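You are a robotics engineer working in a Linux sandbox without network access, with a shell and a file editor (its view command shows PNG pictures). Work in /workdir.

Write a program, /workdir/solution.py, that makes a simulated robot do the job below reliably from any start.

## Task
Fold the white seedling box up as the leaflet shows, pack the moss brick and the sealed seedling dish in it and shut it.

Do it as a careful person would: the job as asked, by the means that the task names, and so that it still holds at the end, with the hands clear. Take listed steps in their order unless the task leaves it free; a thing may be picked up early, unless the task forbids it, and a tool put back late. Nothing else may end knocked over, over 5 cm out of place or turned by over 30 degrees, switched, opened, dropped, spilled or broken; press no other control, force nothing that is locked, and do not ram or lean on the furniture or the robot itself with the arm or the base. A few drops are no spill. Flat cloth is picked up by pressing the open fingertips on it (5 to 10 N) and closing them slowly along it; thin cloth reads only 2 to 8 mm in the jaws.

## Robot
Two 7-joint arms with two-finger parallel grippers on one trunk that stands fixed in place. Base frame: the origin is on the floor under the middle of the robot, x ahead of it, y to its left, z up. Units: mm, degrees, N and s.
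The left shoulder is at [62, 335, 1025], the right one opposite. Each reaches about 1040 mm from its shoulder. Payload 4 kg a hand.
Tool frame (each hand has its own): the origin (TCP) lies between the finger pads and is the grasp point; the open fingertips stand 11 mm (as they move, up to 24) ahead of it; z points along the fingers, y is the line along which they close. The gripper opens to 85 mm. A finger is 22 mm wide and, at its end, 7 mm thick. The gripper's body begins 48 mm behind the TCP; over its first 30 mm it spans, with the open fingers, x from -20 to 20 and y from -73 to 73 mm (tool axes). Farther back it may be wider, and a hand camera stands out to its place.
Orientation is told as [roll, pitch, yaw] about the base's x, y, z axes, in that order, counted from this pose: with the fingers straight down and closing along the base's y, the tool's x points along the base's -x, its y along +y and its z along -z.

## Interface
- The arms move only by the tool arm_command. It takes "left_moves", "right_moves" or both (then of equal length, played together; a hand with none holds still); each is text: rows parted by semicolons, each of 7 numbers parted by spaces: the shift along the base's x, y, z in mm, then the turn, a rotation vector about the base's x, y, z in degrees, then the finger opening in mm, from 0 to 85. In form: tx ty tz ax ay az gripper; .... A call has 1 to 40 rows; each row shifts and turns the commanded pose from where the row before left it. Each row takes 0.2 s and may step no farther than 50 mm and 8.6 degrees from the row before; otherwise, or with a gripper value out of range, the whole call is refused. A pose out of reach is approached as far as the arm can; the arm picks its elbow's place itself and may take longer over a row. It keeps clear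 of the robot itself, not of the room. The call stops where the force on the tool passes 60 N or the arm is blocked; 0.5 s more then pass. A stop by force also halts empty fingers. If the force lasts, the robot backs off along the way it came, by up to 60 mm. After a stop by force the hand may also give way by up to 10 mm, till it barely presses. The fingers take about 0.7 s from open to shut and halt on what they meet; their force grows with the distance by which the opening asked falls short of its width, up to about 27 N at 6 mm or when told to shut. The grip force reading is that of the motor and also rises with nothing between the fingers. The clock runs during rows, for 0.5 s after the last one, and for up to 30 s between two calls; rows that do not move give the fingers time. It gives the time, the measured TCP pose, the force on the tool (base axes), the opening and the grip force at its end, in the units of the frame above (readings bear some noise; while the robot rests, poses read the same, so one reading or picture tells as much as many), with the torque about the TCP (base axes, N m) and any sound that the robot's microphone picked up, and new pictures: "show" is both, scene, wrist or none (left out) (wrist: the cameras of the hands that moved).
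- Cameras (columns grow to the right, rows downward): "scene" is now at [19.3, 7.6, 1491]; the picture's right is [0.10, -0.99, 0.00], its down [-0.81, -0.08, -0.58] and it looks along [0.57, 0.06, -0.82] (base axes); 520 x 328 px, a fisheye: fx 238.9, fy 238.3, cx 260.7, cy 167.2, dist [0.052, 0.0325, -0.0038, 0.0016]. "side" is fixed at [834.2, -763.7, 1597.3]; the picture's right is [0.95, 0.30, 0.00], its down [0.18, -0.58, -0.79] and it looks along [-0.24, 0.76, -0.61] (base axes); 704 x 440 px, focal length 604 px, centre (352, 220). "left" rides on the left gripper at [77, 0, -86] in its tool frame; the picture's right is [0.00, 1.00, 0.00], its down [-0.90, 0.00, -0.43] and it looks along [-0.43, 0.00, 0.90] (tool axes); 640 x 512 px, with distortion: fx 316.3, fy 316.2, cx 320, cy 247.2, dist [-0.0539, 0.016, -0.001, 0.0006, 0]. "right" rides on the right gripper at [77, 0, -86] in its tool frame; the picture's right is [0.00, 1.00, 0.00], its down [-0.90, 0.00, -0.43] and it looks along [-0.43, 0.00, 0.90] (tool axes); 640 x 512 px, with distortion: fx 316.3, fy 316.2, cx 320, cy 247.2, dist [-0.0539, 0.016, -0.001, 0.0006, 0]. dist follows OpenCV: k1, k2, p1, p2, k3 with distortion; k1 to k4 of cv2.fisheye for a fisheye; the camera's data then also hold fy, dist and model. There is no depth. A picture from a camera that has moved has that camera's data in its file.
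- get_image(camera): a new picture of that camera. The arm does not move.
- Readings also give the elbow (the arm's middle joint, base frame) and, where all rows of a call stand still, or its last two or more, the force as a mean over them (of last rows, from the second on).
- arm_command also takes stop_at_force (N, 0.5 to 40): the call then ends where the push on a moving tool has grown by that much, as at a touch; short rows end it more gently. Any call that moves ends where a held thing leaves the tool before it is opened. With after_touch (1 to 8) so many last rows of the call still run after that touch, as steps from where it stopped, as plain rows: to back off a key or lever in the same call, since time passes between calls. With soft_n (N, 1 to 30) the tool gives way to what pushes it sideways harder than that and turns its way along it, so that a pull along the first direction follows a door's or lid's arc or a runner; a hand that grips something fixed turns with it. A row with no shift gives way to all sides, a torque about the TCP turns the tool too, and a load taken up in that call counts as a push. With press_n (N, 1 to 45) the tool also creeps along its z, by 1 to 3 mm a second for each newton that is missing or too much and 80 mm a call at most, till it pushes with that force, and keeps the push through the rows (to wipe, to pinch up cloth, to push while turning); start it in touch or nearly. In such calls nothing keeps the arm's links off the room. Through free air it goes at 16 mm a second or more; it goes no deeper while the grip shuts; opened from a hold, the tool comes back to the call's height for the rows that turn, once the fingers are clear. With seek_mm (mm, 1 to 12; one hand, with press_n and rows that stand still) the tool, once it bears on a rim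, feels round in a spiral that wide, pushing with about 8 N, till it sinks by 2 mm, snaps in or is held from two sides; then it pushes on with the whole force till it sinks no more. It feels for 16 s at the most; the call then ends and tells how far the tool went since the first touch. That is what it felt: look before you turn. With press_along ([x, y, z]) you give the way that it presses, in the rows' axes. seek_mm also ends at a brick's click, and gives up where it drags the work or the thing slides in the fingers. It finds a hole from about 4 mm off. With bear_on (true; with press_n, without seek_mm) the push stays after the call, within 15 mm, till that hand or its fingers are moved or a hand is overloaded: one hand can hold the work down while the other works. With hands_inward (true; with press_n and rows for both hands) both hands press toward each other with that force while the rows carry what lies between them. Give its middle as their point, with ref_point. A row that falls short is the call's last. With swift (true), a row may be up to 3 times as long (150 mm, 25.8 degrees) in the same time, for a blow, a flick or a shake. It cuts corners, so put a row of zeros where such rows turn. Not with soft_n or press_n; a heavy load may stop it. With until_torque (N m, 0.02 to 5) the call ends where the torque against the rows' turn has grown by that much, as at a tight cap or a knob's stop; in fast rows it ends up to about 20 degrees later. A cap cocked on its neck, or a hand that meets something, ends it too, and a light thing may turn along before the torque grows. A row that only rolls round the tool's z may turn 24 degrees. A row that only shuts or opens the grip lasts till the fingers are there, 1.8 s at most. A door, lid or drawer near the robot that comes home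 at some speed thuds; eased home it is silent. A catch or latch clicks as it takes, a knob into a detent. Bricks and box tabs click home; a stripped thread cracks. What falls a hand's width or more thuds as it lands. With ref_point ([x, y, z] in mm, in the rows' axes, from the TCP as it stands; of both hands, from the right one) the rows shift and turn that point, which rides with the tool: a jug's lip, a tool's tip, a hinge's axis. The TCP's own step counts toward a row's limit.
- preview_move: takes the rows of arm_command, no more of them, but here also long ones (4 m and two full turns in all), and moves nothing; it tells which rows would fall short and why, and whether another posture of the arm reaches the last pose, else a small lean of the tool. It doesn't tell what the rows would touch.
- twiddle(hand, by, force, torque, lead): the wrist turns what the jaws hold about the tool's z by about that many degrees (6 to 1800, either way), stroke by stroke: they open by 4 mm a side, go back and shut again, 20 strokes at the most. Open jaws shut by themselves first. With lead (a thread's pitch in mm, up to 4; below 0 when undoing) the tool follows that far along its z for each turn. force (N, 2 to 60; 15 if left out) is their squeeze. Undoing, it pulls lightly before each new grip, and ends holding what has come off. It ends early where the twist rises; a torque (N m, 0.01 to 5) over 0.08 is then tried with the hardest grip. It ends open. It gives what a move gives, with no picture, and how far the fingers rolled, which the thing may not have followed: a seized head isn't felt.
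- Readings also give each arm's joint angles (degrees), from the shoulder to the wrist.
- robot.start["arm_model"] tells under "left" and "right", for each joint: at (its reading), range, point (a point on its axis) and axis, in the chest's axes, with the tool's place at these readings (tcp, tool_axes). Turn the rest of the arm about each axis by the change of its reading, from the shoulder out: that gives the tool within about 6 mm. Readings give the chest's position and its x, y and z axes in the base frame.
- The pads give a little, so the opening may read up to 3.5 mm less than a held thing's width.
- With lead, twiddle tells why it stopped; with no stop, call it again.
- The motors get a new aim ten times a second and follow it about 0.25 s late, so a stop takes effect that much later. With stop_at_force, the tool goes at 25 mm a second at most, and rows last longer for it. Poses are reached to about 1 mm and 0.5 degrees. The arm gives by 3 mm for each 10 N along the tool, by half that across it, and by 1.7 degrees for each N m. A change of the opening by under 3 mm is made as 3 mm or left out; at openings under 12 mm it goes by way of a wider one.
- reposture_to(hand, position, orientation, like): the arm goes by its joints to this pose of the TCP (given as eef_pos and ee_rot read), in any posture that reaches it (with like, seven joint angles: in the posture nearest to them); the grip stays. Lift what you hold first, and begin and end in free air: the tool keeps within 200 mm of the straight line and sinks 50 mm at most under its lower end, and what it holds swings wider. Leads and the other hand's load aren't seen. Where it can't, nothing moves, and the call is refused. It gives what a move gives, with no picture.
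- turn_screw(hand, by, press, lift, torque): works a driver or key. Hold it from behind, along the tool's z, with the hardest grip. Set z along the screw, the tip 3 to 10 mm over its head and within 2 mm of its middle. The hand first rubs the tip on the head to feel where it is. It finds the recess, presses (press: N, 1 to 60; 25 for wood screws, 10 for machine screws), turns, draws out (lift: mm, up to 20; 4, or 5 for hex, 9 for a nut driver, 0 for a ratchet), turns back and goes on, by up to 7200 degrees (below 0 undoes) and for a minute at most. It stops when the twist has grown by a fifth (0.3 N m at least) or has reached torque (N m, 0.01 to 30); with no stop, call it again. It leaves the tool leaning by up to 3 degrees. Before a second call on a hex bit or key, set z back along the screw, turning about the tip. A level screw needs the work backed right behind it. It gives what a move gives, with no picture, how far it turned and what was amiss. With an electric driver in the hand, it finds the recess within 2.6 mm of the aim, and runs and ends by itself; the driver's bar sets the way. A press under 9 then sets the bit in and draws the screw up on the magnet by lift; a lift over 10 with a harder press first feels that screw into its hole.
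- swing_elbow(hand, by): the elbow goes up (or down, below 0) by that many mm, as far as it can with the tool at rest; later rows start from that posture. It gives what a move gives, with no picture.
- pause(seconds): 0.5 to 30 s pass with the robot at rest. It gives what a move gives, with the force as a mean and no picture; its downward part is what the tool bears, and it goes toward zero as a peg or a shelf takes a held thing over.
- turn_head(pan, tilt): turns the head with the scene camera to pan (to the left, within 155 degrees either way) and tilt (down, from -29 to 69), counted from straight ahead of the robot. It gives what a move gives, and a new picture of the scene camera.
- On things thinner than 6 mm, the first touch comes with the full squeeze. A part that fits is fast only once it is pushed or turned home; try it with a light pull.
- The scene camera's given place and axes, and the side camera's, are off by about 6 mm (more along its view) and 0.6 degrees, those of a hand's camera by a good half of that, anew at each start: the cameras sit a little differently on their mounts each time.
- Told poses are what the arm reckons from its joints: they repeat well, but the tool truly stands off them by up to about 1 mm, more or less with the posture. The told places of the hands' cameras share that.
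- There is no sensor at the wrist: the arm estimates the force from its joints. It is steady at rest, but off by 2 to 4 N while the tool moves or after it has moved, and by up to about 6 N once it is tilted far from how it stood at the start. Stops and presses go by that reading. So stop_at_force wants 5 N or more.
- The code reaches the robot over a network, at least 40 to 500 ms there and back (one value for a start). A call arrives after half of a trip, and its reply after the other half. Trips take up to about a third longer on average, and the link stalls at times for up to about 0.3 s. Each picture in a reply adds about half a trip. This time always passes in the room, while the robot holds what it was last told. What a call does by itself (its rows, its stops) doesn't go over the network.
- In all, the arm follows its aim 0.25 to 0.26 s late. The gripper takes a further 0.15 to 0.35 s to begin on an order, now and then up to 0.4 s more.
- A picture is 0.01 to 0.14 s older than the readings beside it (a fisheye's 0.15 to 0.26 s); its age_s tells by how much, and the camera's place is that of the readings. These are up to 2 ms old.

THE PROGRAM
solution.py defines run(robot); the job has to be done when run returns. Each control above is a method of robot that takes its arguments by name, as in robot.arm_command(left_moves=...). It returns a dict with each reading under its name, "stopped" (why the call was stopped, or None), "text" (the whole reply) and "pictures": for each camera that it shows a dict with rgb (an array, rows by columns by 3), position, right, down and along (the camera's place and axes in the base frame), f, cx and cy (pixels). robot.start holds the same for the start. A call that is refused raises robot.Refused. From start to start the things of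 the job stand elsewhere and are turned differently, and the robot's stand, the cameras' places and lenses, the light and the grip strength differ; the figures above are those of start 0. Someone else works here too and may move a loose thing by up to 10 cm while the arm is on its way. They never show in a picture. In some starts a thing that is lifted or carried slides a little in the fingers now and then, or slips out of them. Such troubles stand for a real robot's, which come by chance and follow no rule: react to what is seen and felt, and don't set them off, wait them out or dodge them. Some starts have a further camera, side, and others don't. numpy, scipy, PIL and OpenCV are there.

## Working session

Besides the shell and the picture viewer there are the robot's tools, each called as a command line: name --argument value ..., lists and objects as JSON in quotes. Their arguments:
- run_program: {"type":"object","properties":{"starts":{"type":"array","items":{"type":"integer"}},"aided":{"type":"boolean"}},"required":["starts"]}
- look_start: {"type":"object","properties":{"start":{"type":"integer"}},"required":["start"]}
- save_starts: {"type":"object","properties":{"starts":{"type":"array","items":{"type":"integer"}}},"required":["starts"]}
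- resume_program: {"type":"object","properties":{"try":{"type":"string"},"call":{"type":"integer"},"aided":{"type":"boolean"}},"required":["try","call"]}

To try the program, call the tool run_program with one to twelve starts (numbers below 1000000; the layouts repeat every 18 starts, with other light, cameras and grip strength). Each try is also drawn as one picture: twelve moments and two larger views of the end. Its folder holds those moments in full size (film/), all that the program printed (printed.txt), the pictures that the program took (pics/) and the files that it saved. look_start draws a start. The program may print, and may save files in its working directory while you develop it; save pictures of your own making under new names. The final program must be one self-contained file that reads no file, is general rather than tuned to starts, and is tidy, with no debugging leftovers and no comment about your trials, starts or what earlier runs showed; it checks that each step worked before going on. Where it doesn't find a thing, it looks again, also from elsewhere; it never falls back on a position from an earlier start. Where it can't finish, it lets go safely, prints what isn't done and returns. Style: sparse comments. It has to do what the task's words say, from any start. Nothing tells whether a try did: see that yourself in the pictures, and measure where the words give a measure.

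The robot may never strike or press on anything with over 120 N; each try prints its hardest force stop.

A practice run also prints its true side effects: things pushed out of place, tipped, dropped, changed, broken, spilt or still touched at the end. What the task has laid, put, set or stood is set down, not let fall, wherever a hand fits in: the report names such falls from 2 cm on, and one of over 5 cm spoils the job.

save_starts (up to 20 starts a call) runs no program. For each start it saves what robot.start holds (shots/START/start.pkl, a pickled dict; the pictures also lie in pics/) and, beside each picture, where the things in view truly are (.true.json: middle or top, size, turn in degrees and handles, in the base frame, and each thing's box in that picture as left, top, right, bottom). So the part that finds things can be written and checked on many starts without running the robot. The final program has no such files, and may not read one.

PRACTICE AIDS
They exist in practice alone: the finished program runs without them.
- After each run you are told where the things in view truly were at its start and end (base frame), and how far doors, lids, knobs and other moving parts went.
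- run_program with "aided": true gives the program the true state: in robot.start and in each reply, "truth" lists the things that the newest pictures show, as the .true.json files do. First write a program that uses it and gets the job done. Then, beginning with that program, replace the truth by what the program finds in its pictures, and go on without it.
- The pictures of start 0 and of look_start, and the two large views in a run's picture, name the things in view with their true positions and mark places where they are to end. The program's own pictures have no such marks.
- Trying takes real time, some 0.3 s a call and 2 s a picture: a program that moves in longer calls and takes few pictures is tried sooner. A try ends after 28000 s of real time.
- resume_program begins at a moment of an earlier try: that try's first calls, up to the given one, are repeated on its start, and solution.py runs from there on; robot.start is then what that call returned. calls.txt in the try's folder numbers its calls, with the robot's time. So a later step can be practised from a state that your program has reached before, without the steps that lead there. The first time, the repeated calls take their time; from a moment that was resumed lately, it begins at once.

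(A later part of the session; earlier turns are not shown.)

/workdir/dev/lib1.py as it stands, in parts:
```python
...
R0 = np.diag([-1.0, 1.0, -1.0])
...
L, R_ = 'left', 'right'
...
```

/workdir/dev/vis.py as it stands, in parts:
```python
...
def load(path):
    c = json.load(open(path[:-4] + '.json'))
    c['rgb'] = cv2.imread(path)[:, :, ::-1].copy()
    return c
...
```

View /workdir/tmp/l0.png

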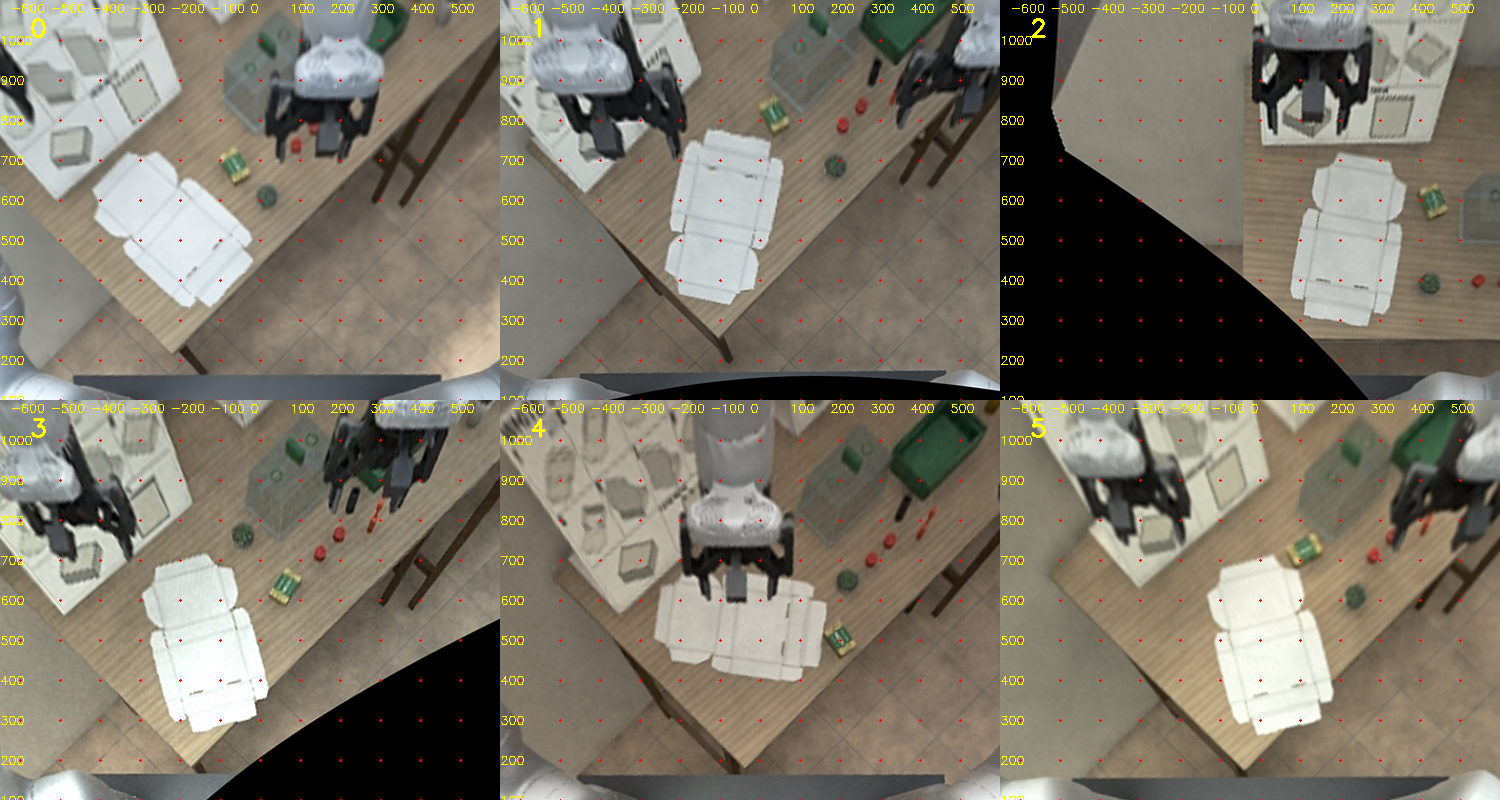

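View /workdir/tmp/l1.png

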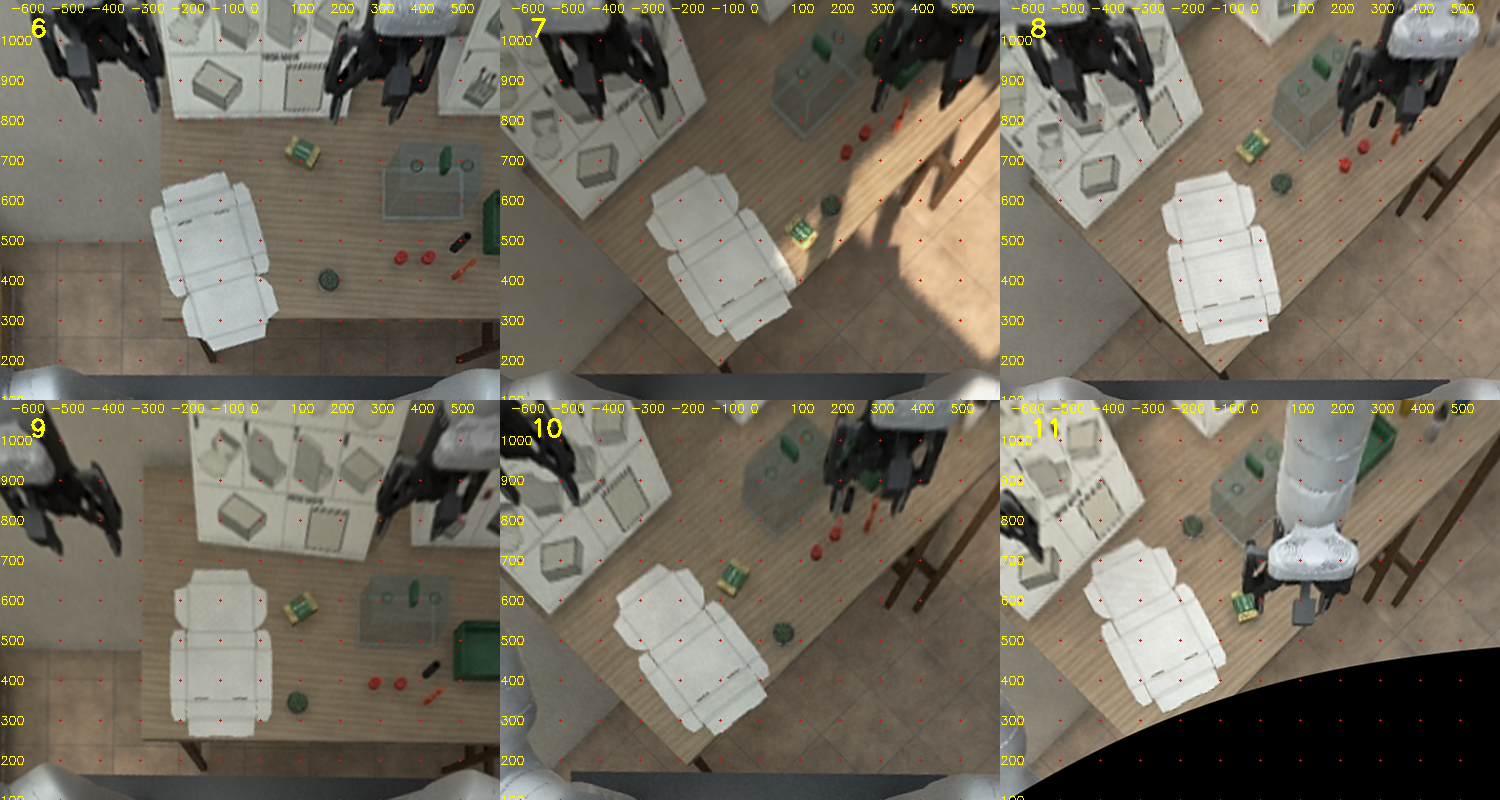

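View /workdir/tmp/l2.png

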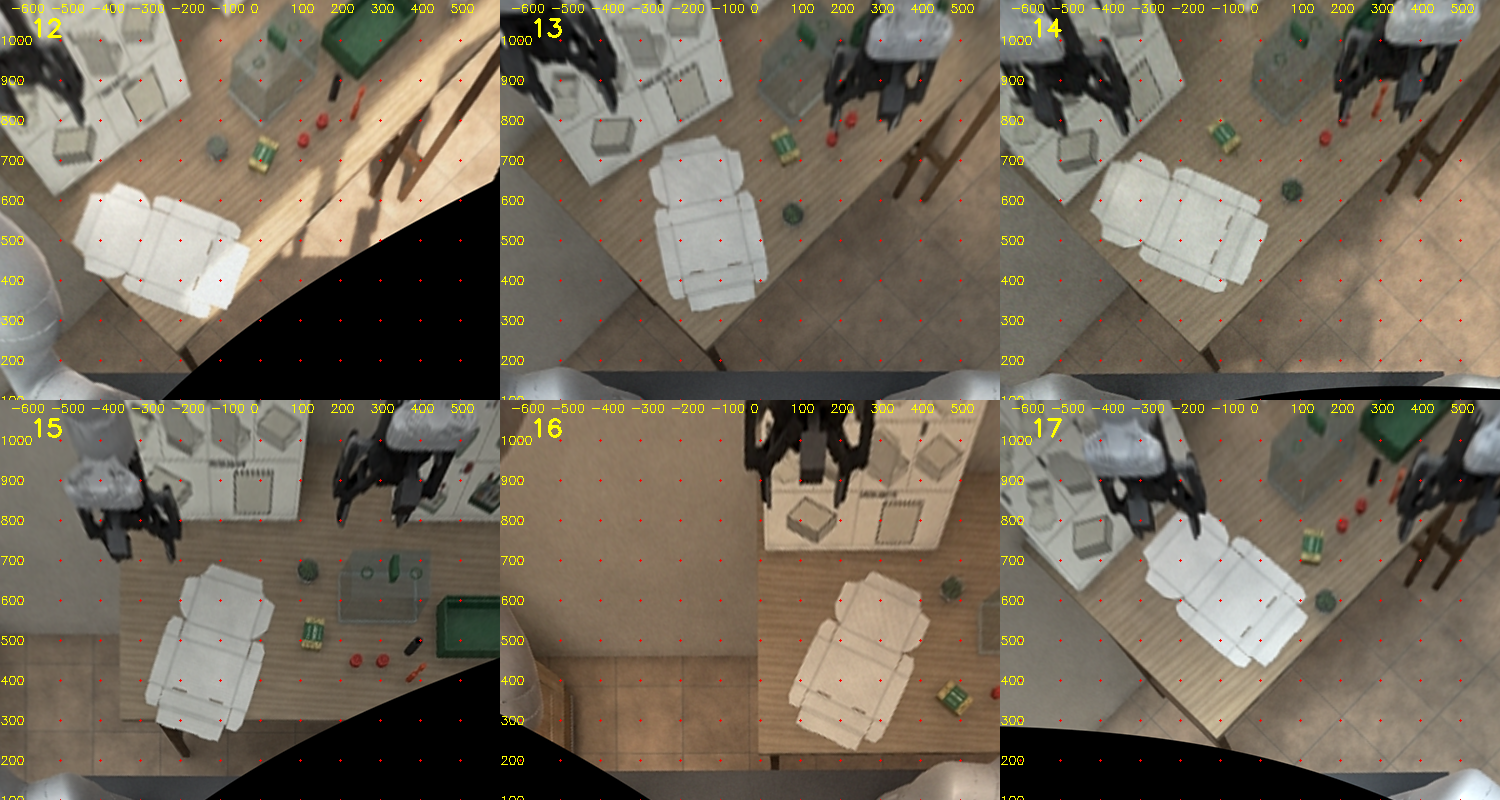

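```bash
cd /workdir && cat runs/*/printed.txt | grep '!!' | cut -c1-220 | sed 's/[0-9]\+/N/g' | sort | uniq -c | sort -rn | head; cat runs/*/printed.txt | grep -o "g [0-9.]* [a-zA-Z].*" | sed 's/[0-9.]\+/N/g' | sort | uniq -c | sort -rn | head; ls runs/055_start13; tail -3 runs/055_start13/calls.txt | cut -c1-200; python3 - <<'E'
import pickle
s=pickle.load(open('shots/0/start.pkl','rb'))
print([k for k in s]); print({k:v for k,v in s['pictures']['left'].items() if k!='rgb'}); print({k:v for k,v in s['pictures']['scene'].items() if k!='rgb'})
print(s['arm_model']['right'])
for n in range(18):
    s=pickle.load(open(f'shots/{n}/start.pkl','rb'))
    print(n, s['left_eef_pos'], s['right_eef_pos'], s['left_joint angles'][6], s['right_joint angles'][6], s['head pan, tilt'], s['chest position'], 'side' in s['pictures'], s['pictures']['left']['rgb'].shape, round(s['pictures']['left']['f']))
E
```

```text
      8    !! left hand out of reach, approached as far as the arm can: row N (row N: the arm would meet the other arm; short by N.N mm and N.N degrees)
      1    !! right hand out of reach, approached as far as the arm can: row N (row N: the arm would meet the robot's body; short by N.N mm and N.N degrees)
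      1    !! right hand out of reach, approached as far as the arm can: row N (row N: the arm would meet the other arm; short by N.N mm and N.N degrees)
      6 g N stopped in row N (right hand): the held thing left the tool; the comma 
      5 g N stopped in row N (left hand): the force on the tool changed by as much 
      4 g N stopped in row N (left hand): the force on the tool passed its limit a 
      2 g N stopped in row N (left hand): the arm was blocked (arm near the other  
      1 g N stopped in row N (right hand): the force on the tool changed by as much as was asked; the commanded pose now lies on the row's line, as far along as the tool got 
      1 g N stopped in row N (right hand): the force on the tool changed by as muc 
      1 g N stopped in row N (right hand): the arm was blocked; the commanded pose 
      1 g N stopped in row N (left hand): the held thing left the tool; the comman 
      1 g N stopped in row N (left hand): the force on the tool changed by as much as was asked; the commanded pose now lies on the row's line, as far along as the tool got 
calls.txt
film
film.png
pics
printed.txt
solution.py
302 385.5 s pause
303 385.6 s get_image
304 385.7 s get_image
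['stopped', 'text', 'clock', 'left_eef_pos', 'left_ee_rot', 'left_ft_force', 'left_moment', 'left_grip_width', 'left_gripper_force', 'left_joint angles', 'left_elbow', 'right_eef_pos', 'right_ee_rot', 'right_ft_force', 'right_moment', 'right_grip_width', 'right_gripper_force', 'right_joint angles', 'right_elbow', 'chest position', 'chest axes', 'head pan, tilt', 'pictures', 'arm_model']
{'position': array([ 465.2,  420.1, 1090.7]), 'right': array([ 3.1e-03,  1.0e+00, -8.0e-04]), 'down': array([ 0.9026, -0.0025,  0.4304]), 'along': array([ 0.4304, -0.002 , -0.9026]), 'f': 316.3, 'cx': 320.0, 'cy': 247.2, 'fy': 316.2, 'dist': array([-0.0539,  0.016 , -0.001 ,  0.0006,  0.    ]), 'model': 'radial', 'age_s': 0.023}
{'position': array([  19.3,    7.6, 1491. ]), 'right': array([ 0.1008, -0.9949,  0.    ]), 'down': array([-0.8122, -0.0823, -0.5775]), 'along': array([ 0.5745,  0.0582, -0.8164]), 'f': 238.9, 'cx': 260.7, 'cy': 167.2, 'fy': 238.3, 'dist': array([ 0.052 ,  0.0325, -0.0038,  0.0016]), 'model': 'fisheye', 'age_s': 0.252}
{'at': [13.81, 24.52, -27.95, 80.77, 11.49, 77.52, 137.91], 'range': [[-175.0, 175.0], [-126.0, 126.0], [-175.0, 175.0], [2.0, 145.0], [-175.0, 175.0], [-117.0, 117.0], [-175.0, 175.0]], 'point': [[60.0, -330.0, -128.4], [61.3, -335.2, 0.0], [147.6, -320.6, 191.4], [228.4, -294.9, 384.0], [375.4, -153.6, 340.3], [452.1, -84.2, 317.4], [452.0, -84.0, 149.9]], 'axis': [[0.0, 0.0, 1.0], [-0.2388, 0.9711, 0.0], [-0.4031, -0.0991, -0.9098], [-0.625, 0.756, 0.1945], [-0.7245, -0.6546, 0.2159], [-0.6704, 0.742, 0.0], [-0.0001, -0.0001, 1.0]], 'slides': [False, False, False, False, False, False, False], 'tcp': [452.0, -84.0, 7.9], 'tool_axes': [[-1.0, -0.0001, -0.0001], [-0.0001, 1.0, 0.0001], [0.0001, 0.0001, -1.0]]}
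0 [541.1, 420.4, 1005.8] [452.1, -84.0, 1032.6] -145.8 137.9 [5.8, 54.7] [-0.1, -0.0, 1024.7] True (512, 640, 3) 316
1 [427.0, 170.1, 1077.5] [555.8, -290.5, 982.2] 147.9 144.7 [4.0, 43.2] [-0.1, -0.1, 1024.7] True (512, 640, 3) 316
2 [451.1, -90.2, 1082.1] [403.4, -545.5, 1007.2] 134.5 -138.6 [-48.0, 37.0] [0.1, -0.0, 1024.8] True (512, 640, 3) 316
3 [464.2, 283.9, 1013.3] [526.7, -133.5, 1024.3] 164.5 142.4 [40.6, 43.6] [-0.0, 0.0, 1024.8] True (512, 640, 3) 316
4 [373.6, 44.7, 1049.8] [498.6, -380.7, 1071.2] 134.8 -148.4 [24.7, 60.7] [-0.2, -0.0, 1024.7] True (512, 640, 3) 316
5 [515.5, 171.9, 984.2] [474.8, -265.8, 1012.1] 141.2 133.8 [-9.9, 59.4] [-0.2, -0.0, 1024.8] True (512, 640, 3) 316
6 [498.8, 216.9, 1035.1] [521.5, -153.6, 997.9] 151.7 141.7 [30.6, 68.8] [-0.0, -0.2, 1024.9] True (512, 640, 3) 316
7 [505.2, 199.8, 1029.0] [497.3, -219.1, 1048.6] 141.5 147.3 [-5.2, 60.6] [0.1, -0.2, 1024.8] True (512, 640, 3) 316
8 [494.6, 225.2, 1061.4] [514.5, -175.1, 1017.2] 149.9 143.4 [12.0, 56.7] [-0.1, 0.1, 1024.6] True (512, 640, 3) 316
9 [464.0, 282.4, 1017.3] [540.5, -250.6, 977.3] 149.4 145.4 [13.4, 68.8] [0.1, -0.0, 1024.8] True (512, 640, 3) 316
10 [530.4, 334.8, 1019.1] [519.3, -161.0, 1017.8] -152.1 144.7 [2.1, 57.9] [0.0, -0.1, 1024.7] True (512, 640, 3) 316
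11 [510.7, 435.7, 989.7] [374.7, -37.9, 1062.3] -151.3 135.7 [19.4, 30.2] [0.1, 0.1, 1024.8] True (512, 640, 3) 316
12 [514.0, 359.7, 1025.2] [477.6, -556.6, 1063.3] -155.6 -137.5 [42.0, 38.6] [-0.1, -0.0, 1024.9] True (512, 640, 3) 316
13 [476.4, 262.0, 1070.7] [518.3, -162.6, 998.9] 162.4 143.3 [2.4, 55.2] [0.1, -0.1, 1024.9] True (512, 640, 3) 316
14 [483.1, 249.2, 1038.5] [512.2, -178.8, 1028.3] 154.0 144.8 [9.0, 46.4] [0.1, -0.1, 1025.0] True (512, 640, 3) 316
15 [498.6, 215.6, 980.2] [519.9, -158.0, 1024.5] 142.2 143.4 [33.9, 43.5] [-0.0, 0.2, 1024.8] True (512, 640, 3) 316
16 [452.3, -84.1, 1079.3] [501.7, -560.8, 1032.0] 136.8 -137.3 [-40.6, 60.7] [-0.1, 0.0, 1024.8] True (512, 640, 3) 316
17 [524.0, 144.0, 995.1] [469.8, -273.8, 1042.0] 143.4 137.3 [-15.4, 40.3] [-0.2, 0.1, 1024.7] True (512, 640, 3) 316
```

```bash
cd /workdir && for r in 038 041 042 043 044 047 054; do echo "== $r"; sed -n '/^def run/,$p' runs/${r}_start13/solution.py; done; cat runs/043_start13/printed.txt | cut -c1-150 | head -40; df -h . | tail -1; ls runs/055_start13/pics | head -5
```

```text
== 038
def run(robot):
    A = Arms(robot)
    A.g = {L: 44, R_: 0}
    locate(A)
    front_lift(A)
    A.go(R_, A.pose([130, -20, 110], hand(R_, 0, 15), 0), quiet=True)
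    unhold(A, L, 80)
    locate(A)
    hold_ears(A)
    locate(A)
    roll2(A)
    robot.get_image(camera='left'); robot.get_image(camera='right')
    A.go(R_, A.here(R_, [0, 10, 10]), A.here(R_, [0, 15, 80]), quiet=True)
    rep(A, R_)
== 041
def run(robot):
    A = Arms(robot)
    A.g = {L: 85, R_: 0}
    locate(A)
    press_ridge(A)
== 042
def run(robot):
    A = Arms(robot)
    A.g = {L: 85, R_: 0}
    locate(A)
    press_ridge(A)
== 043
def run(robot):
    A = Arms(robot)
    A.g = {L: 0, R_: 0}
    locate(A)
    R = tool(90, 20, 180)
    P = lambda v, z: A.pose([-40, v, z], R, 0)
    A.go(L, P(-60, 52), quiet=True)
    A.go(R_, A.here(R_, [0,0,-3]), quiet=True)
    for n in (15, 25, 35, 45):
        A.go(L, *[A.here(L)] * 5, press_n=n, press_along=[0, 0, -1], bear_on=True, quiet=True)
        print(A.last.get('sound') or '', A.last['right_grip_width'], A.force(R_), end=''); rep(A, L)
    A.go(L, A.here(L, [0, 0, 60]), quiet=True)
    rep(A, L)
    for cam in [([-86, -62, 25], [1, 0.1, -0.9], [0.6, 0, -1], 140), ([-48, -58, 4], [0.2, -0.6, -1], [0, 1, 0], 150)]:
        q = A.cam_at(*cam)
        print(preview(A, L, q)[:100])
    A.go(L, A.pose([-170, -62, 60], tool(180, 20, 180), 85), quiet=True)
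    robot.get_image(camera='left')
    A.go(L, A.pose([-50, -20, 60], tool(90, 20, 135), 85), quiet=True) if 0 else None
    robot.get_image(camera='right')
    A.go(R_, *[A.here(R_, g=30)] * 3, quiet=True)
    rep(A, R_)
    robot.get_image(camera='left')
== 044
def run(robot):
    A = Arms(robot)
    A.g = {L: 85, R_: 30}
    locate(A)
    A.go(R_, A.here(R_, [0, 0, 70]), quiet=True)
    for h in (R_, L):
        park(A, h)
        locate(A)
        hold(A, OTHER[h], -SG[h] * 30, -5, 25, 20)
        back_ear(A, h)
        park(A, h)
        unhold(A, OTHER[h])
    locate(A)
    pull(A, R_, -80)
    park(A, R_)
    locate(A)
    A.go(L, A.pose([-100, 50, 130], tool(135, 20, 135), 40), quiet=True)
    tip_tray(A)
    unhold(A, L)
    rep(A, L)
    print(A.last.keys())
== 047
def run(robot):
    A = Arms(robot)
    A.g = {L: 48, R_: 0}
    locate_lid(A)
    A.go(R_, A.pose([150, -50, 180], hand(R_, 45), 0), A.pose([170, 150, 120], hand(R_), 0), quiet=True)
    A.go(L, A.pose([-60, 170, 120], tool(135, 20, 135), 40), quiet=True)
    for h in (R_, L):
        A.go(h, A.pose([SG[h] * 150, 180, 90], hand(h), 0), quiet=True)
        hold(A, OTHER[h], -SG[h] * 35, 180, 25, 30)
        wing(A, h)
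        A.go(h, A.pose([SG[h] * 150, 180, 90], hand(h), 0), quiet=True)
        unhold(A, OTHER[h])
        locate_lid(A)
    A.go(L, A.pose([-100, 230, 120], tool(135), 0), A.pose([-20, 280, 100], tool(90), 0), quiet=True)
    hold(A, R_, 32, 155, 30, 20)
    PF = lambda r, z, lean=0: A.pose([-18, 230.3 + r, z], tool(90, lean, 90), 0, (-11, 0, 0))
    flat_fold(A, L, PF, 32.7)
    A.go(L, A.pose([-100, 230, 120], tool(135), 0), A.pose([-170, 180, 120], tool(180), 0), quiet=True)
    unhold(A, R_)
    locate_lid(A)
    A.go(R_, A.pose([20, 120, 180], hand(R_, 45), 0), quiet=True)
    tray_down(A, R_)
    robot.get_image(camera='scene')
== 054
def run(robot):
    A = Arms(robot)
    A.g = {L: 0, R_: 38}
    locate_lid(A)
    A.go(L, A.pose([-100, 230, 120], tool(135), 0), A.pose([-20, 280, 100], tool(90), 0), quiet=True)
    hold(A, R_, 32, 155, 30, 20)
    PF = lambda r, z, lean=0: A.pose([-18, 230.3 + r, z], tool(90, lean, 90), 0, (-11, 0, 0))
    flat_fold(A, L, PF, 32.7, 100)
    A.go(L, A.pose([-100, 230, 120], tool(135), 0), A.pose([-170, 180, 120], tool(180), 0), quiet=True)
    unhold(A, R_)
    locate_lid(A)
    A.go(R_, A.pose([20, 120, 180], hand(R_, 45), 0), quiet=True)
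    tray_down(A, R_)
    locate(A)
    close3(A)
    robot.get_image(camera='scene')
 9.2 [ 1.7 -1.3  6.4][-40.2 -60.3  45.9] [-0.5 -2.1 15.1]   T ([488.0, 108.0, 741.0], -80.0, 0) FRONT 90 INNER 110 Lbe 69 Lfe 90 Ls 88 Rbe 75 Rfe 90 R
 9.2 [ 1.3 -0.4  5.8][-40.2 -59.9  45.5] [-1.6 -3.7 24. ]   T ([488.0, 108.0, 741.0], -80.0, 0) FRONT 90 INNER 108 Lbe 69 Lfe 90 Ls 88 Rbe 75 Rfe 90 R
 9.6 [2.  0.3 3.9][-39.9 -59.1  44.3] [-2.7 -4.4 35. ]   T ([488.0, 108.0, 742.0], -80.0, 0) FRONT 91 INNER 100 Lbe 69 Lfe 90 Ls 89 Rbe 75 Rfe 90 Rs 8
 9.6 [1.7 1.  3.3][-40.1 -58.7  43.7] [-4.2 -6.3 46.6]   T ([488.0, 108.0, 742.0], -80.0, 0) FRONT 91 INNER 95 Lbe 69 Lfe 90 Ls 89 Rbe 75 Rfe 90 Rs 89
[-40.3 -59.6  83.8] [ 1.3  0.2 -0.9]   T ([487.0, 108.0, 742.0], -80.0, 0) FRONT 90 INNER 95 Lbe 69 Lfe 90 Ls 89 Rbe 75 Rfe 90 Rs 89 TOP 86
every row is in reach
every row is in reach
[ 19.4 -64.5  11.4] [ 1.1 -0.4  1.6]   T ([487.0, 108.0, 742.0], -80.0, 0) FRONT 89 INNER 95 Lbe 69 Lfe 90 Ls 89 Rbe 75 Rfe 90 Rs 89 TOP 84
/dev/vda        252G  2.1G   80G   3% /
318_side.json
318_side.png
319_side.json
319_side.png
328_side.json
```

```bash
cd /workdir && for r in 039 040; do echo "== $r"; sed -n '/^def run/,$p' runs/${r}_start13/solution.py; done; sed -n '/^def squeeze/,/^def run/p' runs/040_start13/solution.py | head -20;  cut -c1-170 runs/038_start13/printed.txt | sed 's/T (.*)//' | head -30; cut -c1-190 runs/040_start13/printed.txt | sed 's/T (.*)//' | head -20; cut -c1-190 runs/042_start13/printed.txt | sed 's/T (.*)//' | head -20
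```

```text
== 039
def run(robot):
    A = Arms(robot)
    A.g = {L: 85, R_: 0}
    locate(A)
    roll2(A)
    robot.get_image(camera='left'); robot.get_image(camera='right')
    A.go(R_, A.here(R_, [0, 20, 10]), A.here(R_, [0, 25, 80]), quiet=True)
    rep(A, R_)
== 040
def run(robot):
    A = Arms(robot)
    A.g = {L: 85, R_: 0}
    locate(A)
    squeeze(A)
def squeeze(A):
    h = R_
    def P(v, z, g, back=0, out=8):
        return A.pose([10, v, z], rot(X, -back) @ tool(0, out, 0), g)
    for q in [(-41, 47, 0, 10), (-48, 48, 14, 10), (-55, 49, 24, 10), (-61, 50, 32, 10)]:
        A.go(h, P(*q), P(*q), quiet=True)
        rep(A, h)
    for q in [(-61, 38, 30, 3), (-60, 34, 19), (-60, 27, 16), (-61, 21, 13), (-62, 16, 0), (-62.5, 11, 0), (-63, 6, 0)]:
        A.go(h, P(*q), P(*q), quiet=True)
        print(A.last['right_grip_width'], A.last['right_gripper_force'], A.last.get('sound') or '', end=''); rep(A, h)
    A.go(h, P(-61, 10, 20), P(-61, 10, 20), P(-61, 10, 20), quiet=True)
    rep(A, h)
    A.go(h, P(-55, 10, 55), P(-55, 10, 55), P(-55, 10, 55), P(-55, 70, 55), quiet=True)
    rep(A, h)
def run(robot):
[  39.1 -149.   110.2] [ 0.7 -0.5  1.8]    FRONT 33 INNER 30 Lbe 78 Lfe 78 Ls 64 Rbe 79 Rfe 78 Rs 63 TOP 4
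[-17.7  73.1  47.8] [0.4 1.1 3.7]    FRONT 32 Lbe 77 Lfe 78 Ls 65 Rbe 79 Rfe 78 Rs 63 TOP 4
[-1.5 65.3 33.6] [-6.5  1.9  3.8]    FRONT 31 Lbe 87 Lfe 84 Ls 90 Rbe 82 Rfe 78 Rs 75 TOP 4
left t 114.8 tip [-1.2 66.7 26. ] err [-1.7  3.7 -5.4] F [-5.4  1.5 10.4] g 85.6  
[ 2.2 67.8 18.1] [-2.7  1.9 16.2]    BACK 2 FRONT 21 Lbe 86 Lfe 88 Ls 92 Rbe 78 Rfe 84 Rs 91
[  8.7 -99.8  68.8] [ 0.7 -3.7  1.1]    BACK 3 FRONT 56 INNER 34 Lbe 86 Lfe 88 Ls 92 Rbe 78 Rfe 88 Rs 92 TOP 6
[  9.1 -76.   69.2] [ 0.2 -3.2  0.9]    BACK 2 FRONT 73 INNER 40 Lbe 86 Lfe 89 Ls 92 Rbe 78 Rfe 89 Rs 92 TOP 8
[  9.1 -50.4  69.1] [ 1.6 -3.2  2.1]    FRONT 91 INNER 42 Lbe 86 Lfe 90 Ls 92 Rbe 78 Rfe 90 Rs 92 TOP 9
[  9.5 -66.2  60.7] [ 0.6 -0.3  5.7]    FRONT 84 INNER 48 Lbe 86 Lfe 89 Ls 92 Rbe 78 Rfe 90 Rs 92 TOP 10
[  9.4 -58.8  58.1] [ 2.8 -4.8  5. ]    FRONT 91 INNER 48 Lbe 86 Lfe 90 Ls 92 Rbe 78 Rfe 90 Rs 92 TOP 12
[  9.4 -55.9  54. ] [ 3.3 -7.7 11.1]    FRONT 91 INNER 57 Lbe 86 Lfe 90 Ls 92 Rbe 78 Rfe 90 Rs 92 TOP 21
[  8.6 -50.8  49.9] [ 3.5 -5.8  9.9]    FRONT 91 INNER 58 Lbe 86 Lfe 90 Ls 92 Rbe 78 Rfe 90 Rs 92 TOP 37
[  8.1 -42.2  42.5] [ 1.  -2.8  7.5]    FRONT 91 INNER 60 Lbe 85 Lfe 90 Ls 92 Rbe 77 Rfe 90 Rs 92 TOP 53
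[  8.9 -37.2  34.5] [ 0.4 -1.9  7.6]    FRONT 91 INNER 60 Lbe 85 Lfe 90 Ls 92 Rbe 77 Rfe 90 Rs 92 TOP 64
[  9.6 -32.7  15.3] [0.4 0.6 7.2]    FRONT 90 INNER 78 Lbe 85 Lfe 90 Ls 92 Rbe 77 Rfe 90 Rs 92 TOP 67
[  9.5 -36.5  12.6] [1.8 5.4 3.9]    FRONT 90 INNER 86 Lbe 86 Lfe 90 Ls 92 Rbe 77 Rfe 90 Rs 92 TOP 67
[ 10.  -39.8  11.3] [0.7 5.9 3.1]    FRONT 90 INNER 92 Lbe 85 Lfe 90 Ls 92 Rbe 77 Rfe 90 Rs 92 TOP 67
[ 11.1 -45.   10.2] [2.7 6.3 1.4]    FRONT 90 INNER 101 Lbe 83 Lfe 90 Ls 92 Rbe 76 Rfe 90 Rs 92 TOP 67
[  7.5 -35.2  93.9] [ 0.5 -0.5 -1.5]    FRONT 51 INNER 51 Lbe 79 Lfe 87 Ls 91 Rbe 70 Rfe 88 Rs 92 TOP 36
[ 10.6 -43.   43.5] [ 0.7 -0.4  5.3]    FRONT 90 INNER 48 Lbe 86 Lfe 90 Ls 92 Rbe 78 Rfe 90 Rs 92 TOP 58
[ 11.1 -48.9  44.9] [0.7 1.1 4.3]    FRONT 78 INNER 52 Lbe 86 Lfe 89 Ls 92 Rbe 78 Rfe 90 Rs 92 TOP 60
[ 10.9 -56.6  44.9] [1.4 1.1 4.6]    FRONT 72 INNER 55 Lbe 86 Lfe 89 Ls 92 Rbe 78 Rfe 90 Rs 92 TOP 62
[ 11.  -62.5  45.4] [1.6 0.6 3.2]    FRONT 70 INNER 56 Lbe 86 Lfe 89 Ls 92 Rbe 78 Rfe 90 Rs 92 TOP 63
32.0 8.2 [ 10.4 -63.2  40.8] [ 2.8 -2.  14.1]    FRONT 71 INNER 61 Lbe 86 Lfe 89 Ls 92 Rbe 78 Rfe 90 Rs 92 TOP 62
21.6 7.2 [ 10.2 -60.7  31.1] [ 1.4 -0.3  7.2]    FRONT 85 INNER 84 Lbe 86 Lfe 89 Ls 92 Rbe 78 Rfe 90 Rs 92 TOP 61
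right t 139.4 tip [ 10.7 -59.9  22.9] err [ 0.6  0.1 -4.1] F [-0.5 -0.   2.2] g 18.0 stopped in row 2 (right hand): the held thing left the tool; the comma 
18.0 3.7 [ 10.7 -59.9  22.9] [-0.5 -0.   2.2]    FRONT 88 INNER 102 Lbe 86 Lfe 90 Ls 92 Rbe 77 Rfe 90 Rs 92 TOP 58
15.2 2.3 [  9.7 -60.9  22.1] [ 2.3 -1.3  1. ]    FRONT 89 INNER 109 Lbe 86 Lfe 90 Ls 92 Rbe 78 Rfe 90 Rs 92 TOP 56
9.2 21.3 [ 10.  -63.1  21.2] [ 4.5 -3.1 10.3]    FRONT 91 INNER 121 Lbe 86 Lfe 90 Ls 92 Rbe 78 Rfe 90 Rs 92 TOP 58
9.2 20.6 [ 10.  -63.   21.1] [ 6.6 -4.  18. ]    FRONT 91 INNER 120 Lbe 86 Lfe 90 Ls 92 Rbe 78 Rfe 90 Rs 92 TOP 59
9.2 20.6 [  7.1 -61.2  13. ] [ 5.7 -5.  29.9]    FRONT 91 INNER 118 Lbe 89 Lfe 90 Ls 92 Rbe 80 Rfe 90 Rs 92 TOP 61
[  9.5 -60.4   3.1] [ 1.7 -0.6  7.6]    FRONT 90 INNER 116 Lbe 89 Lfe 90 Ls 92 Rbe 80 Rfe 90 Rs 92 TOP 58
[ 10.  -54.9  60.4] [ 1.2 -0.2  0.6]    BACK 2 FRONT 52 INNER 68 Lbe 90 Lfe 88 Ls 92 Rbe 80 Rfe 88 Rs 92 TOP 34
right t 145.2 tip [ 42.9 -64.3  13.6] err [-2.1 -2.6 -5.4] F [-0.  -0.8  1.8] g 14.4 stopped in row 2 (right hand): the held thing left the tool; the comma 
[-42.6 -65.8  47.7] [ 0.4 -0.6  3.7]    FRONT 90 INNER 116 Lbe 69 Lfe 90 Ls 87 Rbe 75 Rfe 90 Rs 87 TOP 57
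[-42.8 -64.9  46.4] [ 0.2 -1.3 15.1]    FRONT 91 INNER 111 Lbe 69 Lfe 90 Ls 88 Rbe 75 Rfe 90 Rs 88 TOP 64
[-42.6 -64.4  45.7] [-1.7 -3.3 27. ]    FRONT 91 INNER 106 Lbe 69 Lfe 90 Ls 88 Rbe 75 Rfe 90 Rs 88 TOP 70
[-42.5 -64.3  45.6] [-2.6 -4.3 34.4]    FRONT 91 INNER 106 Lbe 69 Lfe 90 Ls 88 Rbe 75 Rfe 90 Rs 88 TOP 70
[-42.6 -64.3  45.6] [-3.4 -6.1 44.1]    FRONT 91 INNER 106 Lbe 69 Lfe 90 Ls 88 Rbe 75 Rfe 90 Rs 88 TOP 70
[-42.5 -64.2  45.6] [-3.5 -6.1 44. ]    FRONT 91 INNER 106 Lbe 69 Lfe 90 Ls 88 Rbe 75 Rfe 90 Rs 88 TOP 70
[-42.6 -65.7  67.2] [ 2.3  0.3 -0.7]    FRONT 90 INNER 110 Lbe 69 Lfe 90 Ls 88 Rbe 75 Rfe 90 Rs 88 TOP 70
[ 42.9 -63.7  14.7] [ 1.  -0.6  1.6]    FRONT 88 INNER 95 Lbe 69 Lfe 89 Ls 85 Rbe 75 Rfe 89 Rs 85 TOP 52
```

```bash
mkdir -p /workdir/src && cd /workdir/src && cat > a_base.py <<'E'
"""Fold the seedling box, pack the moss brick and the dish, and shut the lid.

Box frame: origin on the table under the middle of the box's floor, u to its right,
v toward the lid, z up. Units are mm, degrees and N.
"""
import re
from collections import namedtuple

import cv2
import numpy as np
from scipy import ndimage, optimize
from scipy.spatial.transform import Rotation

X, Y, Z = np.eye(3)
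SIDE = {'right': 1, 'left': -1}
TABLE = 740.0

Pose = namedtuple('Pose', 'p R g')


class Trouble(Exception):
    """A step did not go as it should."""


def unit(v):
    v = np.asarray(v, float)
    return v / np.linalg.norm(v, axis=-1, keepdims=True)


def cs(angle):
    return np.cos(np.radians(angle)), np.sin(np.radians(angle))


def wrap(angle, period=360):
    return (angle + period / 2) % period - period / 2


def heading(v):
    return np.degrees(np.arctan2(v[..., 1], v[..., 0]))


def turned(vector):
    return Rotation.from_rotvec(np.array(vector, float), degrees=True).as_matrix()


def turn_between(R0, R1):
    return Rotation.from_matrix(R1 @ R0.T).as_rotvec(degrees=True)


def spin(angle):
    c, s = cs(angle)
    return np.array([[c, -s, 0], [s, c, 0], [0, 0, 1]])

E
cat > b_arms.py <<'E'

# ---------------------------------------------------------------- arms

DOWN = np.diag([1.0, -1.0, -1.0])
RPY_ZERO = np.diag([-1.0, 1.0, -1.0])
OUTER, INNER, MIDDLE = (11, 0, 0), (-11, 0, 0), (0, 0, 0)  # fingertip edges: camera side, far side
SWIVEL = 30


def tool(azimuth, lean_u=0, lean_v=0):
    """Fingers down, camera toward `azimuth`, wrist leaning toward +u and +v."""
    return turned(-lean_v * X) @ turned(lean_u * Y) @ spin(azimuth) @ DOWN


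def tool_angles(R):
    lean_u = np.degrees(np.arcsin(-R[0, 2]))
    lean_v = np.degrees(np.arctan2(-R[1, 2], -R[2, 2]))
    return np.array([heading((R @ tool(0, lean_u, lean_v).T @ X)), lean_u, lean_v]) if False else np.array(
        [heading((turned(-lean_v * X) @ turned(lean_u * Y)).T @ R[:, 0]), lean_u, lean_v])


def finger_reach(opening):
    """How far the fingertips stand ahead of the TCP."""
    return np.sqrt(57.5 ** 2 - (opening / 2 - 5.5) ** 2) - 33


class Frame:
    """A frame on the table, mirrored so that hand `a` works on its +u side and `b` on the other."""

    def __init__(self, place, a='right'):
        self.a, self.b = a, 'left' if a == 'right' else 'right'
        self.origin = np.array([place[0], place[1], TABLE])
        self.axes = spin(place[2]) @ np.diag([SIDE[a], 1, 1])

    def __call__(self, u, v, z, R, g=0, edge=MIDDLE):
        """The pose that puts this edge of the fingertips at (u, v, z)."""
        offset = R @ (np.array(edge, float) + finger_reach(g) * Z)
        return Pose(self.origin + self.axes @ (np.array([u, v, z], float) - offset),
                    self.axes @ R @ np.diag([1, SIDE[self.a], 1]), g)

    def way(self, u, v, z):
        return self.axes @ np.array([u, v, z], float)

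    def local(self, point):
        return self.axes.T @ (point - self.origin)


class Linkage:
    """Kinematics of one arm."""

    def __init__(self, model, chest, side):
        self.side = side
        self.zero, self.range = np.array(model['at']), np.array(model['range'])
        self.points, self.axes = np.array(model['point']) + chest, np.array(model['axis'])
        self.tcp, self.R = np.array(model['tcp']) + chest, np.array(model['tool_axes']).T
        self.shoulder = self.points[1]
        self.upper, self.fore, self.hand = np.linalg.norm(
            np.diff([*self.points[1::2], self.tcp], axis=0), axis=1)

    def forward(self, q):
        R, t, points, axes = np.eye(3), np.zeros(3), [], []
        for point, axis, angle in zip(self.points, self.axes, q - self.zero):
            points.append(R @ point + t)
            axes.append(R @ axis)
            Q = turned(unit(axis) * angle)
            t, R = t + R @ (point - Q @ point), R @ Q
        return R @ self.tcp + t, R @ self.R, np.array(points), np.array(axes)

    def circle(self, wrist):
        along = unit(wrist - self.shoulder)
        up = unit(Z - along[..., 2:] * along)
        return along, up, self.side * np.cross(along, up)

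    def swivel(self, q):
        """The elbow's angle outward from straight above the line from shoulder to wrist."""
        points = self.forward(q)[2]
        _, up, out = self.circle(points[5])
        arm = points[3] - self.shoulder
        return np.degrees(np.arctan2(arm @ out, arm @ up))

    def posture(self, p, R):
        """Wrist, elbow, stretch and last joint's angle for TCP poses, with the elbow a little out."""
        wrist = p - self.hand * R[..., 2]
        stretch = np.linalg.norm(wrist - self.shoulder, axis=-1)
        along, up, out = self.circle(wrist)
        d = np.minimum(stretch, self.upper + self.fore - 1)[..., None]
        ahead = (self.upper ** 2 - self.fore ** 2 + d ** 2) / (2 * d)
        c, s = cs(SWIVEL)
        elbow = self.shoulder + ahead * along + np.sqrt(np.maximum(self.upper ** 2 - ahead ** 2, 0)) * (c * up + s * out)
        fore = wrist - elbow
        roll = np.degrees(np.arctan2((fore * R[..., 1]).sum(-1), (fore * R[..., 0]).sum(-1)))
        return wrist, elbow, stretch, self.side * roll

    def solve(self, p, R, q):
        q = np.array(q, float)
        for _ in range(60):
            tcp, axes_now, points, axes = self.forward(q)
            swivel = self.swivel(q)
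            miss = np.r_[(p - tcp) / 300, np.radians(turn_between(axes_now, R)), np.radians(SWIVEL - swivel)]
            if np.abs(miss).max() < 2e-3:
                return q if np.all((q > self.range[:, 0]) & (q < self.range[:, 1])) else None
            slope = [10 * (self.swivel(q + 0.1 * d) - swivel) for d in np.eye(7)[:4]] + [0, 0, 0]
            J = np.vstack([np.cross(axes, tcp - points).T / 300, axes.T, slope])
            step = np.degrees(J.T @ np.linalg.solve(J @ J.T + 1e-3 * np.eye(7), miss))
            q += step * min(1, 20 / np.abs(step).max())
        return None


class Arms:
    """Keeps the commanded poses and turns waypoints into rows."""

    def __init__(self, robot):
        self.robot, self.reply = robot, robot.start
        chest = np.array(self.reply['chest position'])
        self.linkage = {h: Linkage(robot.start['arm_model'][h], chest, SIDE[h]) for h in SIDE}
        self.bias = {h: np.zeros(3) for h in SIDE}
        self.doubt = dict.fromkeys(SIDE, 0.2)
        self.aim = {h: self.measured(h)._replace(g=min(85.0, self.width(h))) for h in SIDE}

    def measured(self, h):
        R = Rotation.from_euler('xyz', self.reply[h + '_ee_rot'], degrees=True).as_matrix() @ RPY_ZERO
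        return Pose(np.array(self.reply[h + '_eef_pos']) - self.bias[h], R, self.width(h))

    def width(self, h):
        return self.reply[h + '_grip_width']

    def force(self, h):
        return np.array(self.reply[h + '_ft_force'])

    def joints(self, h):
        return np.array(self.reply[h + '_joint angles'])

    def tip(self, h, edge=MIDDLE):
        p, R, g = self.measured(h)
        return p + R @ (np.array(edge) + finger_reach(min(g, 85)) * Z)

    def shifted(self, h, by=(0, 0, 0), g=None):
        p, R, now = self.aim[h]
        return Pose(p + by, R, now if g is None else g)

    def anchor(self, h):
        """Take the measured pose as the commanded one, which the robot has changed by itself."""
        self.aim[h] = self.measured(h)._replace(g=self.aim[h].g)
        self.doubt[h] = 100.0

    def settle(self, h):
        """In free air the measured place tells the commanded one."""
        gain = self.doubt[h] / (self.doubt[h] + 0.2)
        self.aim[h] = self.shifted(h, gain * (self.measured(h).p - self.aim[h].p))
        self.doubt[h] *= 1 - gain

    def rows(self, paths, step):
        rows = []
        now = {h: self.aim[h] for h in paths}
        for k in range(max(map(len, paths.values()))):
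            goal = {h: path[min(k, len(path) - 1)] for h, path in paths.items()}
            leg = {h: np.r_[goal[h].p - now[h].p, turn_between(now[h].R, goal[h].R)] for h in paths}
            size = max(max(np.linalg.norm(d[:3]) / step, np.linalg.norm(d[3:]) / 8) for d in leg.values())
            n = max(1, int(np.ceil(size - 1e-6)))
            rows += [(k, {h: np.r_[leg[h] / n, goal[h].g] for h in paths})] * n
            now = goal
        return rows

    def play(self, paths, step=45, carrying=False, **options):
        """Run waypoints for one or both hands. True if a force that was asked for ended the move."""
        rows = self.rows(paths, step)
        for first in range(0, len(rows), 40):
            batch = rows[first:first + 40]
            moves = {h + '_moves': ';'.join(' '.join('%.3f' % x for x in row[h]) for _, row in batch) for h in paths}
            self.reply = self.robot.arm_command(**moves, **options)
            stopped = self.reply['stopped']
            last = re.search(r'row (\d+)', stopped or '')
            batch = batch[:int(last.group(1))] if last else batch
            for h in paths:
                p, R, _ = self.aim[h]
                for _, row in batch:
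                    p, R = p + row[h][:3], turned(row[h][3:6]) @ R
                self.aim[h] = Pose(p, R, batch[-1][1][h][6])
                if 'press_n' in options:
                    self.aim[h], self.doubt[h] = self.aim[h]._replace(p=self.measured(h).p), 100.0
            short = re.search(r'short by ([\d.]+) mm', self.reply['text'])
            if not stopped and not short:
                continue
            for h in paths:
                self.anchor(h)
            if stopped and 'as much as was asked' in stopped:
                return True
            if stopped and 'left the tool' in stopped and not carrying:
                rest = {h: path[min(batch[-1][0], len(path) - 1):] for h, path in paths.items()}
                return self.play(rest, step, **options)
            raise Trouble(stopped or 'a pose is out of reach')
        return False

    def move(self, h, *path, **options):
        return self.play({h: path}, **options)

    def free(self, h, *path, **options):
        """A move that ends in free air."""
        self.move(h, *path, **options)
        self.settle(h)

    def grip(self, h, opening, **options):
        self.move(h, *[self.shifted(h, g=opening)] * 3, **options)

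    def bear(self, h, force):
        self.move(h, *[self.aim[h]] * 4, press_n=force, press_along=[0, 0, -1], bear_on=True)

    def route(self, h, goal, height, n):
        """Up to `height`, across and down, rolling the way that the last joint allows."""
        start = self.aim[h]
        first, change = tool_angles(start.R), tool_angles(goal.R) - tool_angles(start.R)
        roll = SIDE[h] * (self.linkage[h].posture(goal.p, goal.R)[3] - self.joints(h)[6])
        change[0] = roll + wrap(change[0] - roll)
        p0, p1 = [np.r_[q.p[:2], max(q.p[2], TABLE + height + 24)] for q in (start, goal)]
        across = [Pose(p0 + (p1 - p0) * t, tool(*first + change * t), goal.g) for t in np.arange(1, n + 1) / n]
        return [start._replace(p=p0)] * (p0[2] > start.p[2] + 1), across, [goal] * (p1[2] > goal.p[2] + 1)

    def travel(self, goals, height=0, **options):
        routes = {h: self.route(h, goal, height, 4) for h, goal in goals.items()}
        rise, sink = (any(len(r[k]) for r in routes.values()) for k in (0, 2))
        self.play({h: ((up or [self.aim[h]]) if rise else []) + across + ([goals[h]] if sink else [])
                   for h, (up, across, _) in routes.items()}, **options)
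        for h in goals:
            self.settle(h)

    def mind_elbow(self, h):
        """Bring an elbow that has wandered back to a little outward."""
        if 5 < self.linkage[h].swivel(self.joints(h)) < 75:
            return
        p, R, _ = self.aim[h]
        q = self.linkage[h].solve(p + self.bias[h], R, self.joints(h))
        if q is None:
            return
        rpy = Rotation.from_matrix(R @ RPY_ZERO).as_euler('xyz', degrees=True)
        try:
            self.reply = self.robot.reposture_to(hand=h, position=(p + self.bias[h]).tolist(),
                                                 orientation=rpy.tolist(), like=q.tolist())
        except self.robot.Refused:
            return
        if self.reply['stopped']:
            self.anchor(h)
        else:
            self.doubt[h] = 0.2

E
python3 - <<'E'
import re
s=open('b_arms.py').read()
s=s.replace("""    return np.array([heading((R @ tool(0, lean_u, lean_v).T @ X)), lean_u, lean_v]) if False else np.array(
        [heading((turned(-lean_v * X) @ turned(lean_u * Y)).T @ R[:, 0]), lean_u, lean_v])
""","""    return np.array([heading(DOWN @ tool(0, lean_u, lean_v).T @ R[:, 0]), lean_u, lean_v])
""")
open('b_arms.py','w').write(s)
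exec(open('a_base.py').read()+s)
import pickle
print(tool_angles(tool(130,20,-15)))
class Rb: pass
for n in (0,1,2,12):
    r=Rb(); r.start=pickle.load(open(f'../shots/{n}/start.pkl','rb'))
    A=Arms(r)
    for h in SIDE:
        p,R,g=A.aim[h]; L=A.linkage[h]
        q=L.solve(p,R,A.joints(h))
        print(h, L.posture(p,R)[1:], A.joints(h)[6], L.swivel(A.joints(h)), None if q is None else (q.round(), L.forward(q)[2][3].round()))
E
```

```text
[130.  20. -15.]
right (array([ 272.20814478, -337.65759712, 1388.66706314]), np.float64(562.7140137549906), np.float64(125.34394837231027)) 137.9 14.058701464687902 (array([  0.,  31., -54.,  80.,  25.,  81., 127.]), array([ 272., -338., 1388.]))
left (array([ 239.54720703,  483.44670323, 1376.06277078]), np.float64(567.5214067422129), np.float64(168.33291281941314)) -145.8 -31.602461426011182 None
right (array([ 284.06103548, -429.96843962, 1366.20820033]), np.float64(567.233416352402), np.float64(152.83110218957884)) 144.7 44.58048372973697 (array([-22.,  36., -47.,  80.,  27.,  76., 154.]), array([ 284., -430., 1367.]))
left (array([ 213.53930404,  399.69620409, 1410.99125984]), np.float64(541.7210662765629), np.float64(133.01429020402423)) 147.9 11.688611516905334 (array([-21.,  24., -67.,  85.,  22.,  85., 134.]), array([ 213.,  400., 1410.]))
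right (array([ 102.22275943, -516.37226806, 1402.14703644]), np.float64(497.8587427427219), np.float64(-174.47593771475678)) -138.6 -9.768117893297786 (array([ -75.,   28.,  -63.,   94.,   25.,   74., -173.]), array([ 102., -515., 1400.]))
left (array([ 297.46830015,  179.48558345, 1339.21794334]), np.float64(680.8081088795561), np.float64(119.59678373094985)) 134.5 -1.9203123126599324 (array([ 34.,  42., -38.,  44.,  25.,  99., 121.]), array([ 297.,  179., 1338.]))
right (array([ 166.35850837, -515.04152736, 1390.12519195]), np.float64(587.1725139738701), np.float64(-172.3945756272622)) -137.5 -19.523121626910964 (array([ -58.,   31.,  -52.,   73.,   24.,   87., -171.]), array([ 166., -514., 1388.]))
left (array([ 222.45282154,  463.99066047, 1392.01851355]), np.float64(547.5310286112234), np.float64(160.17693045956568)) -155.6 -26.243890582846017 None
```

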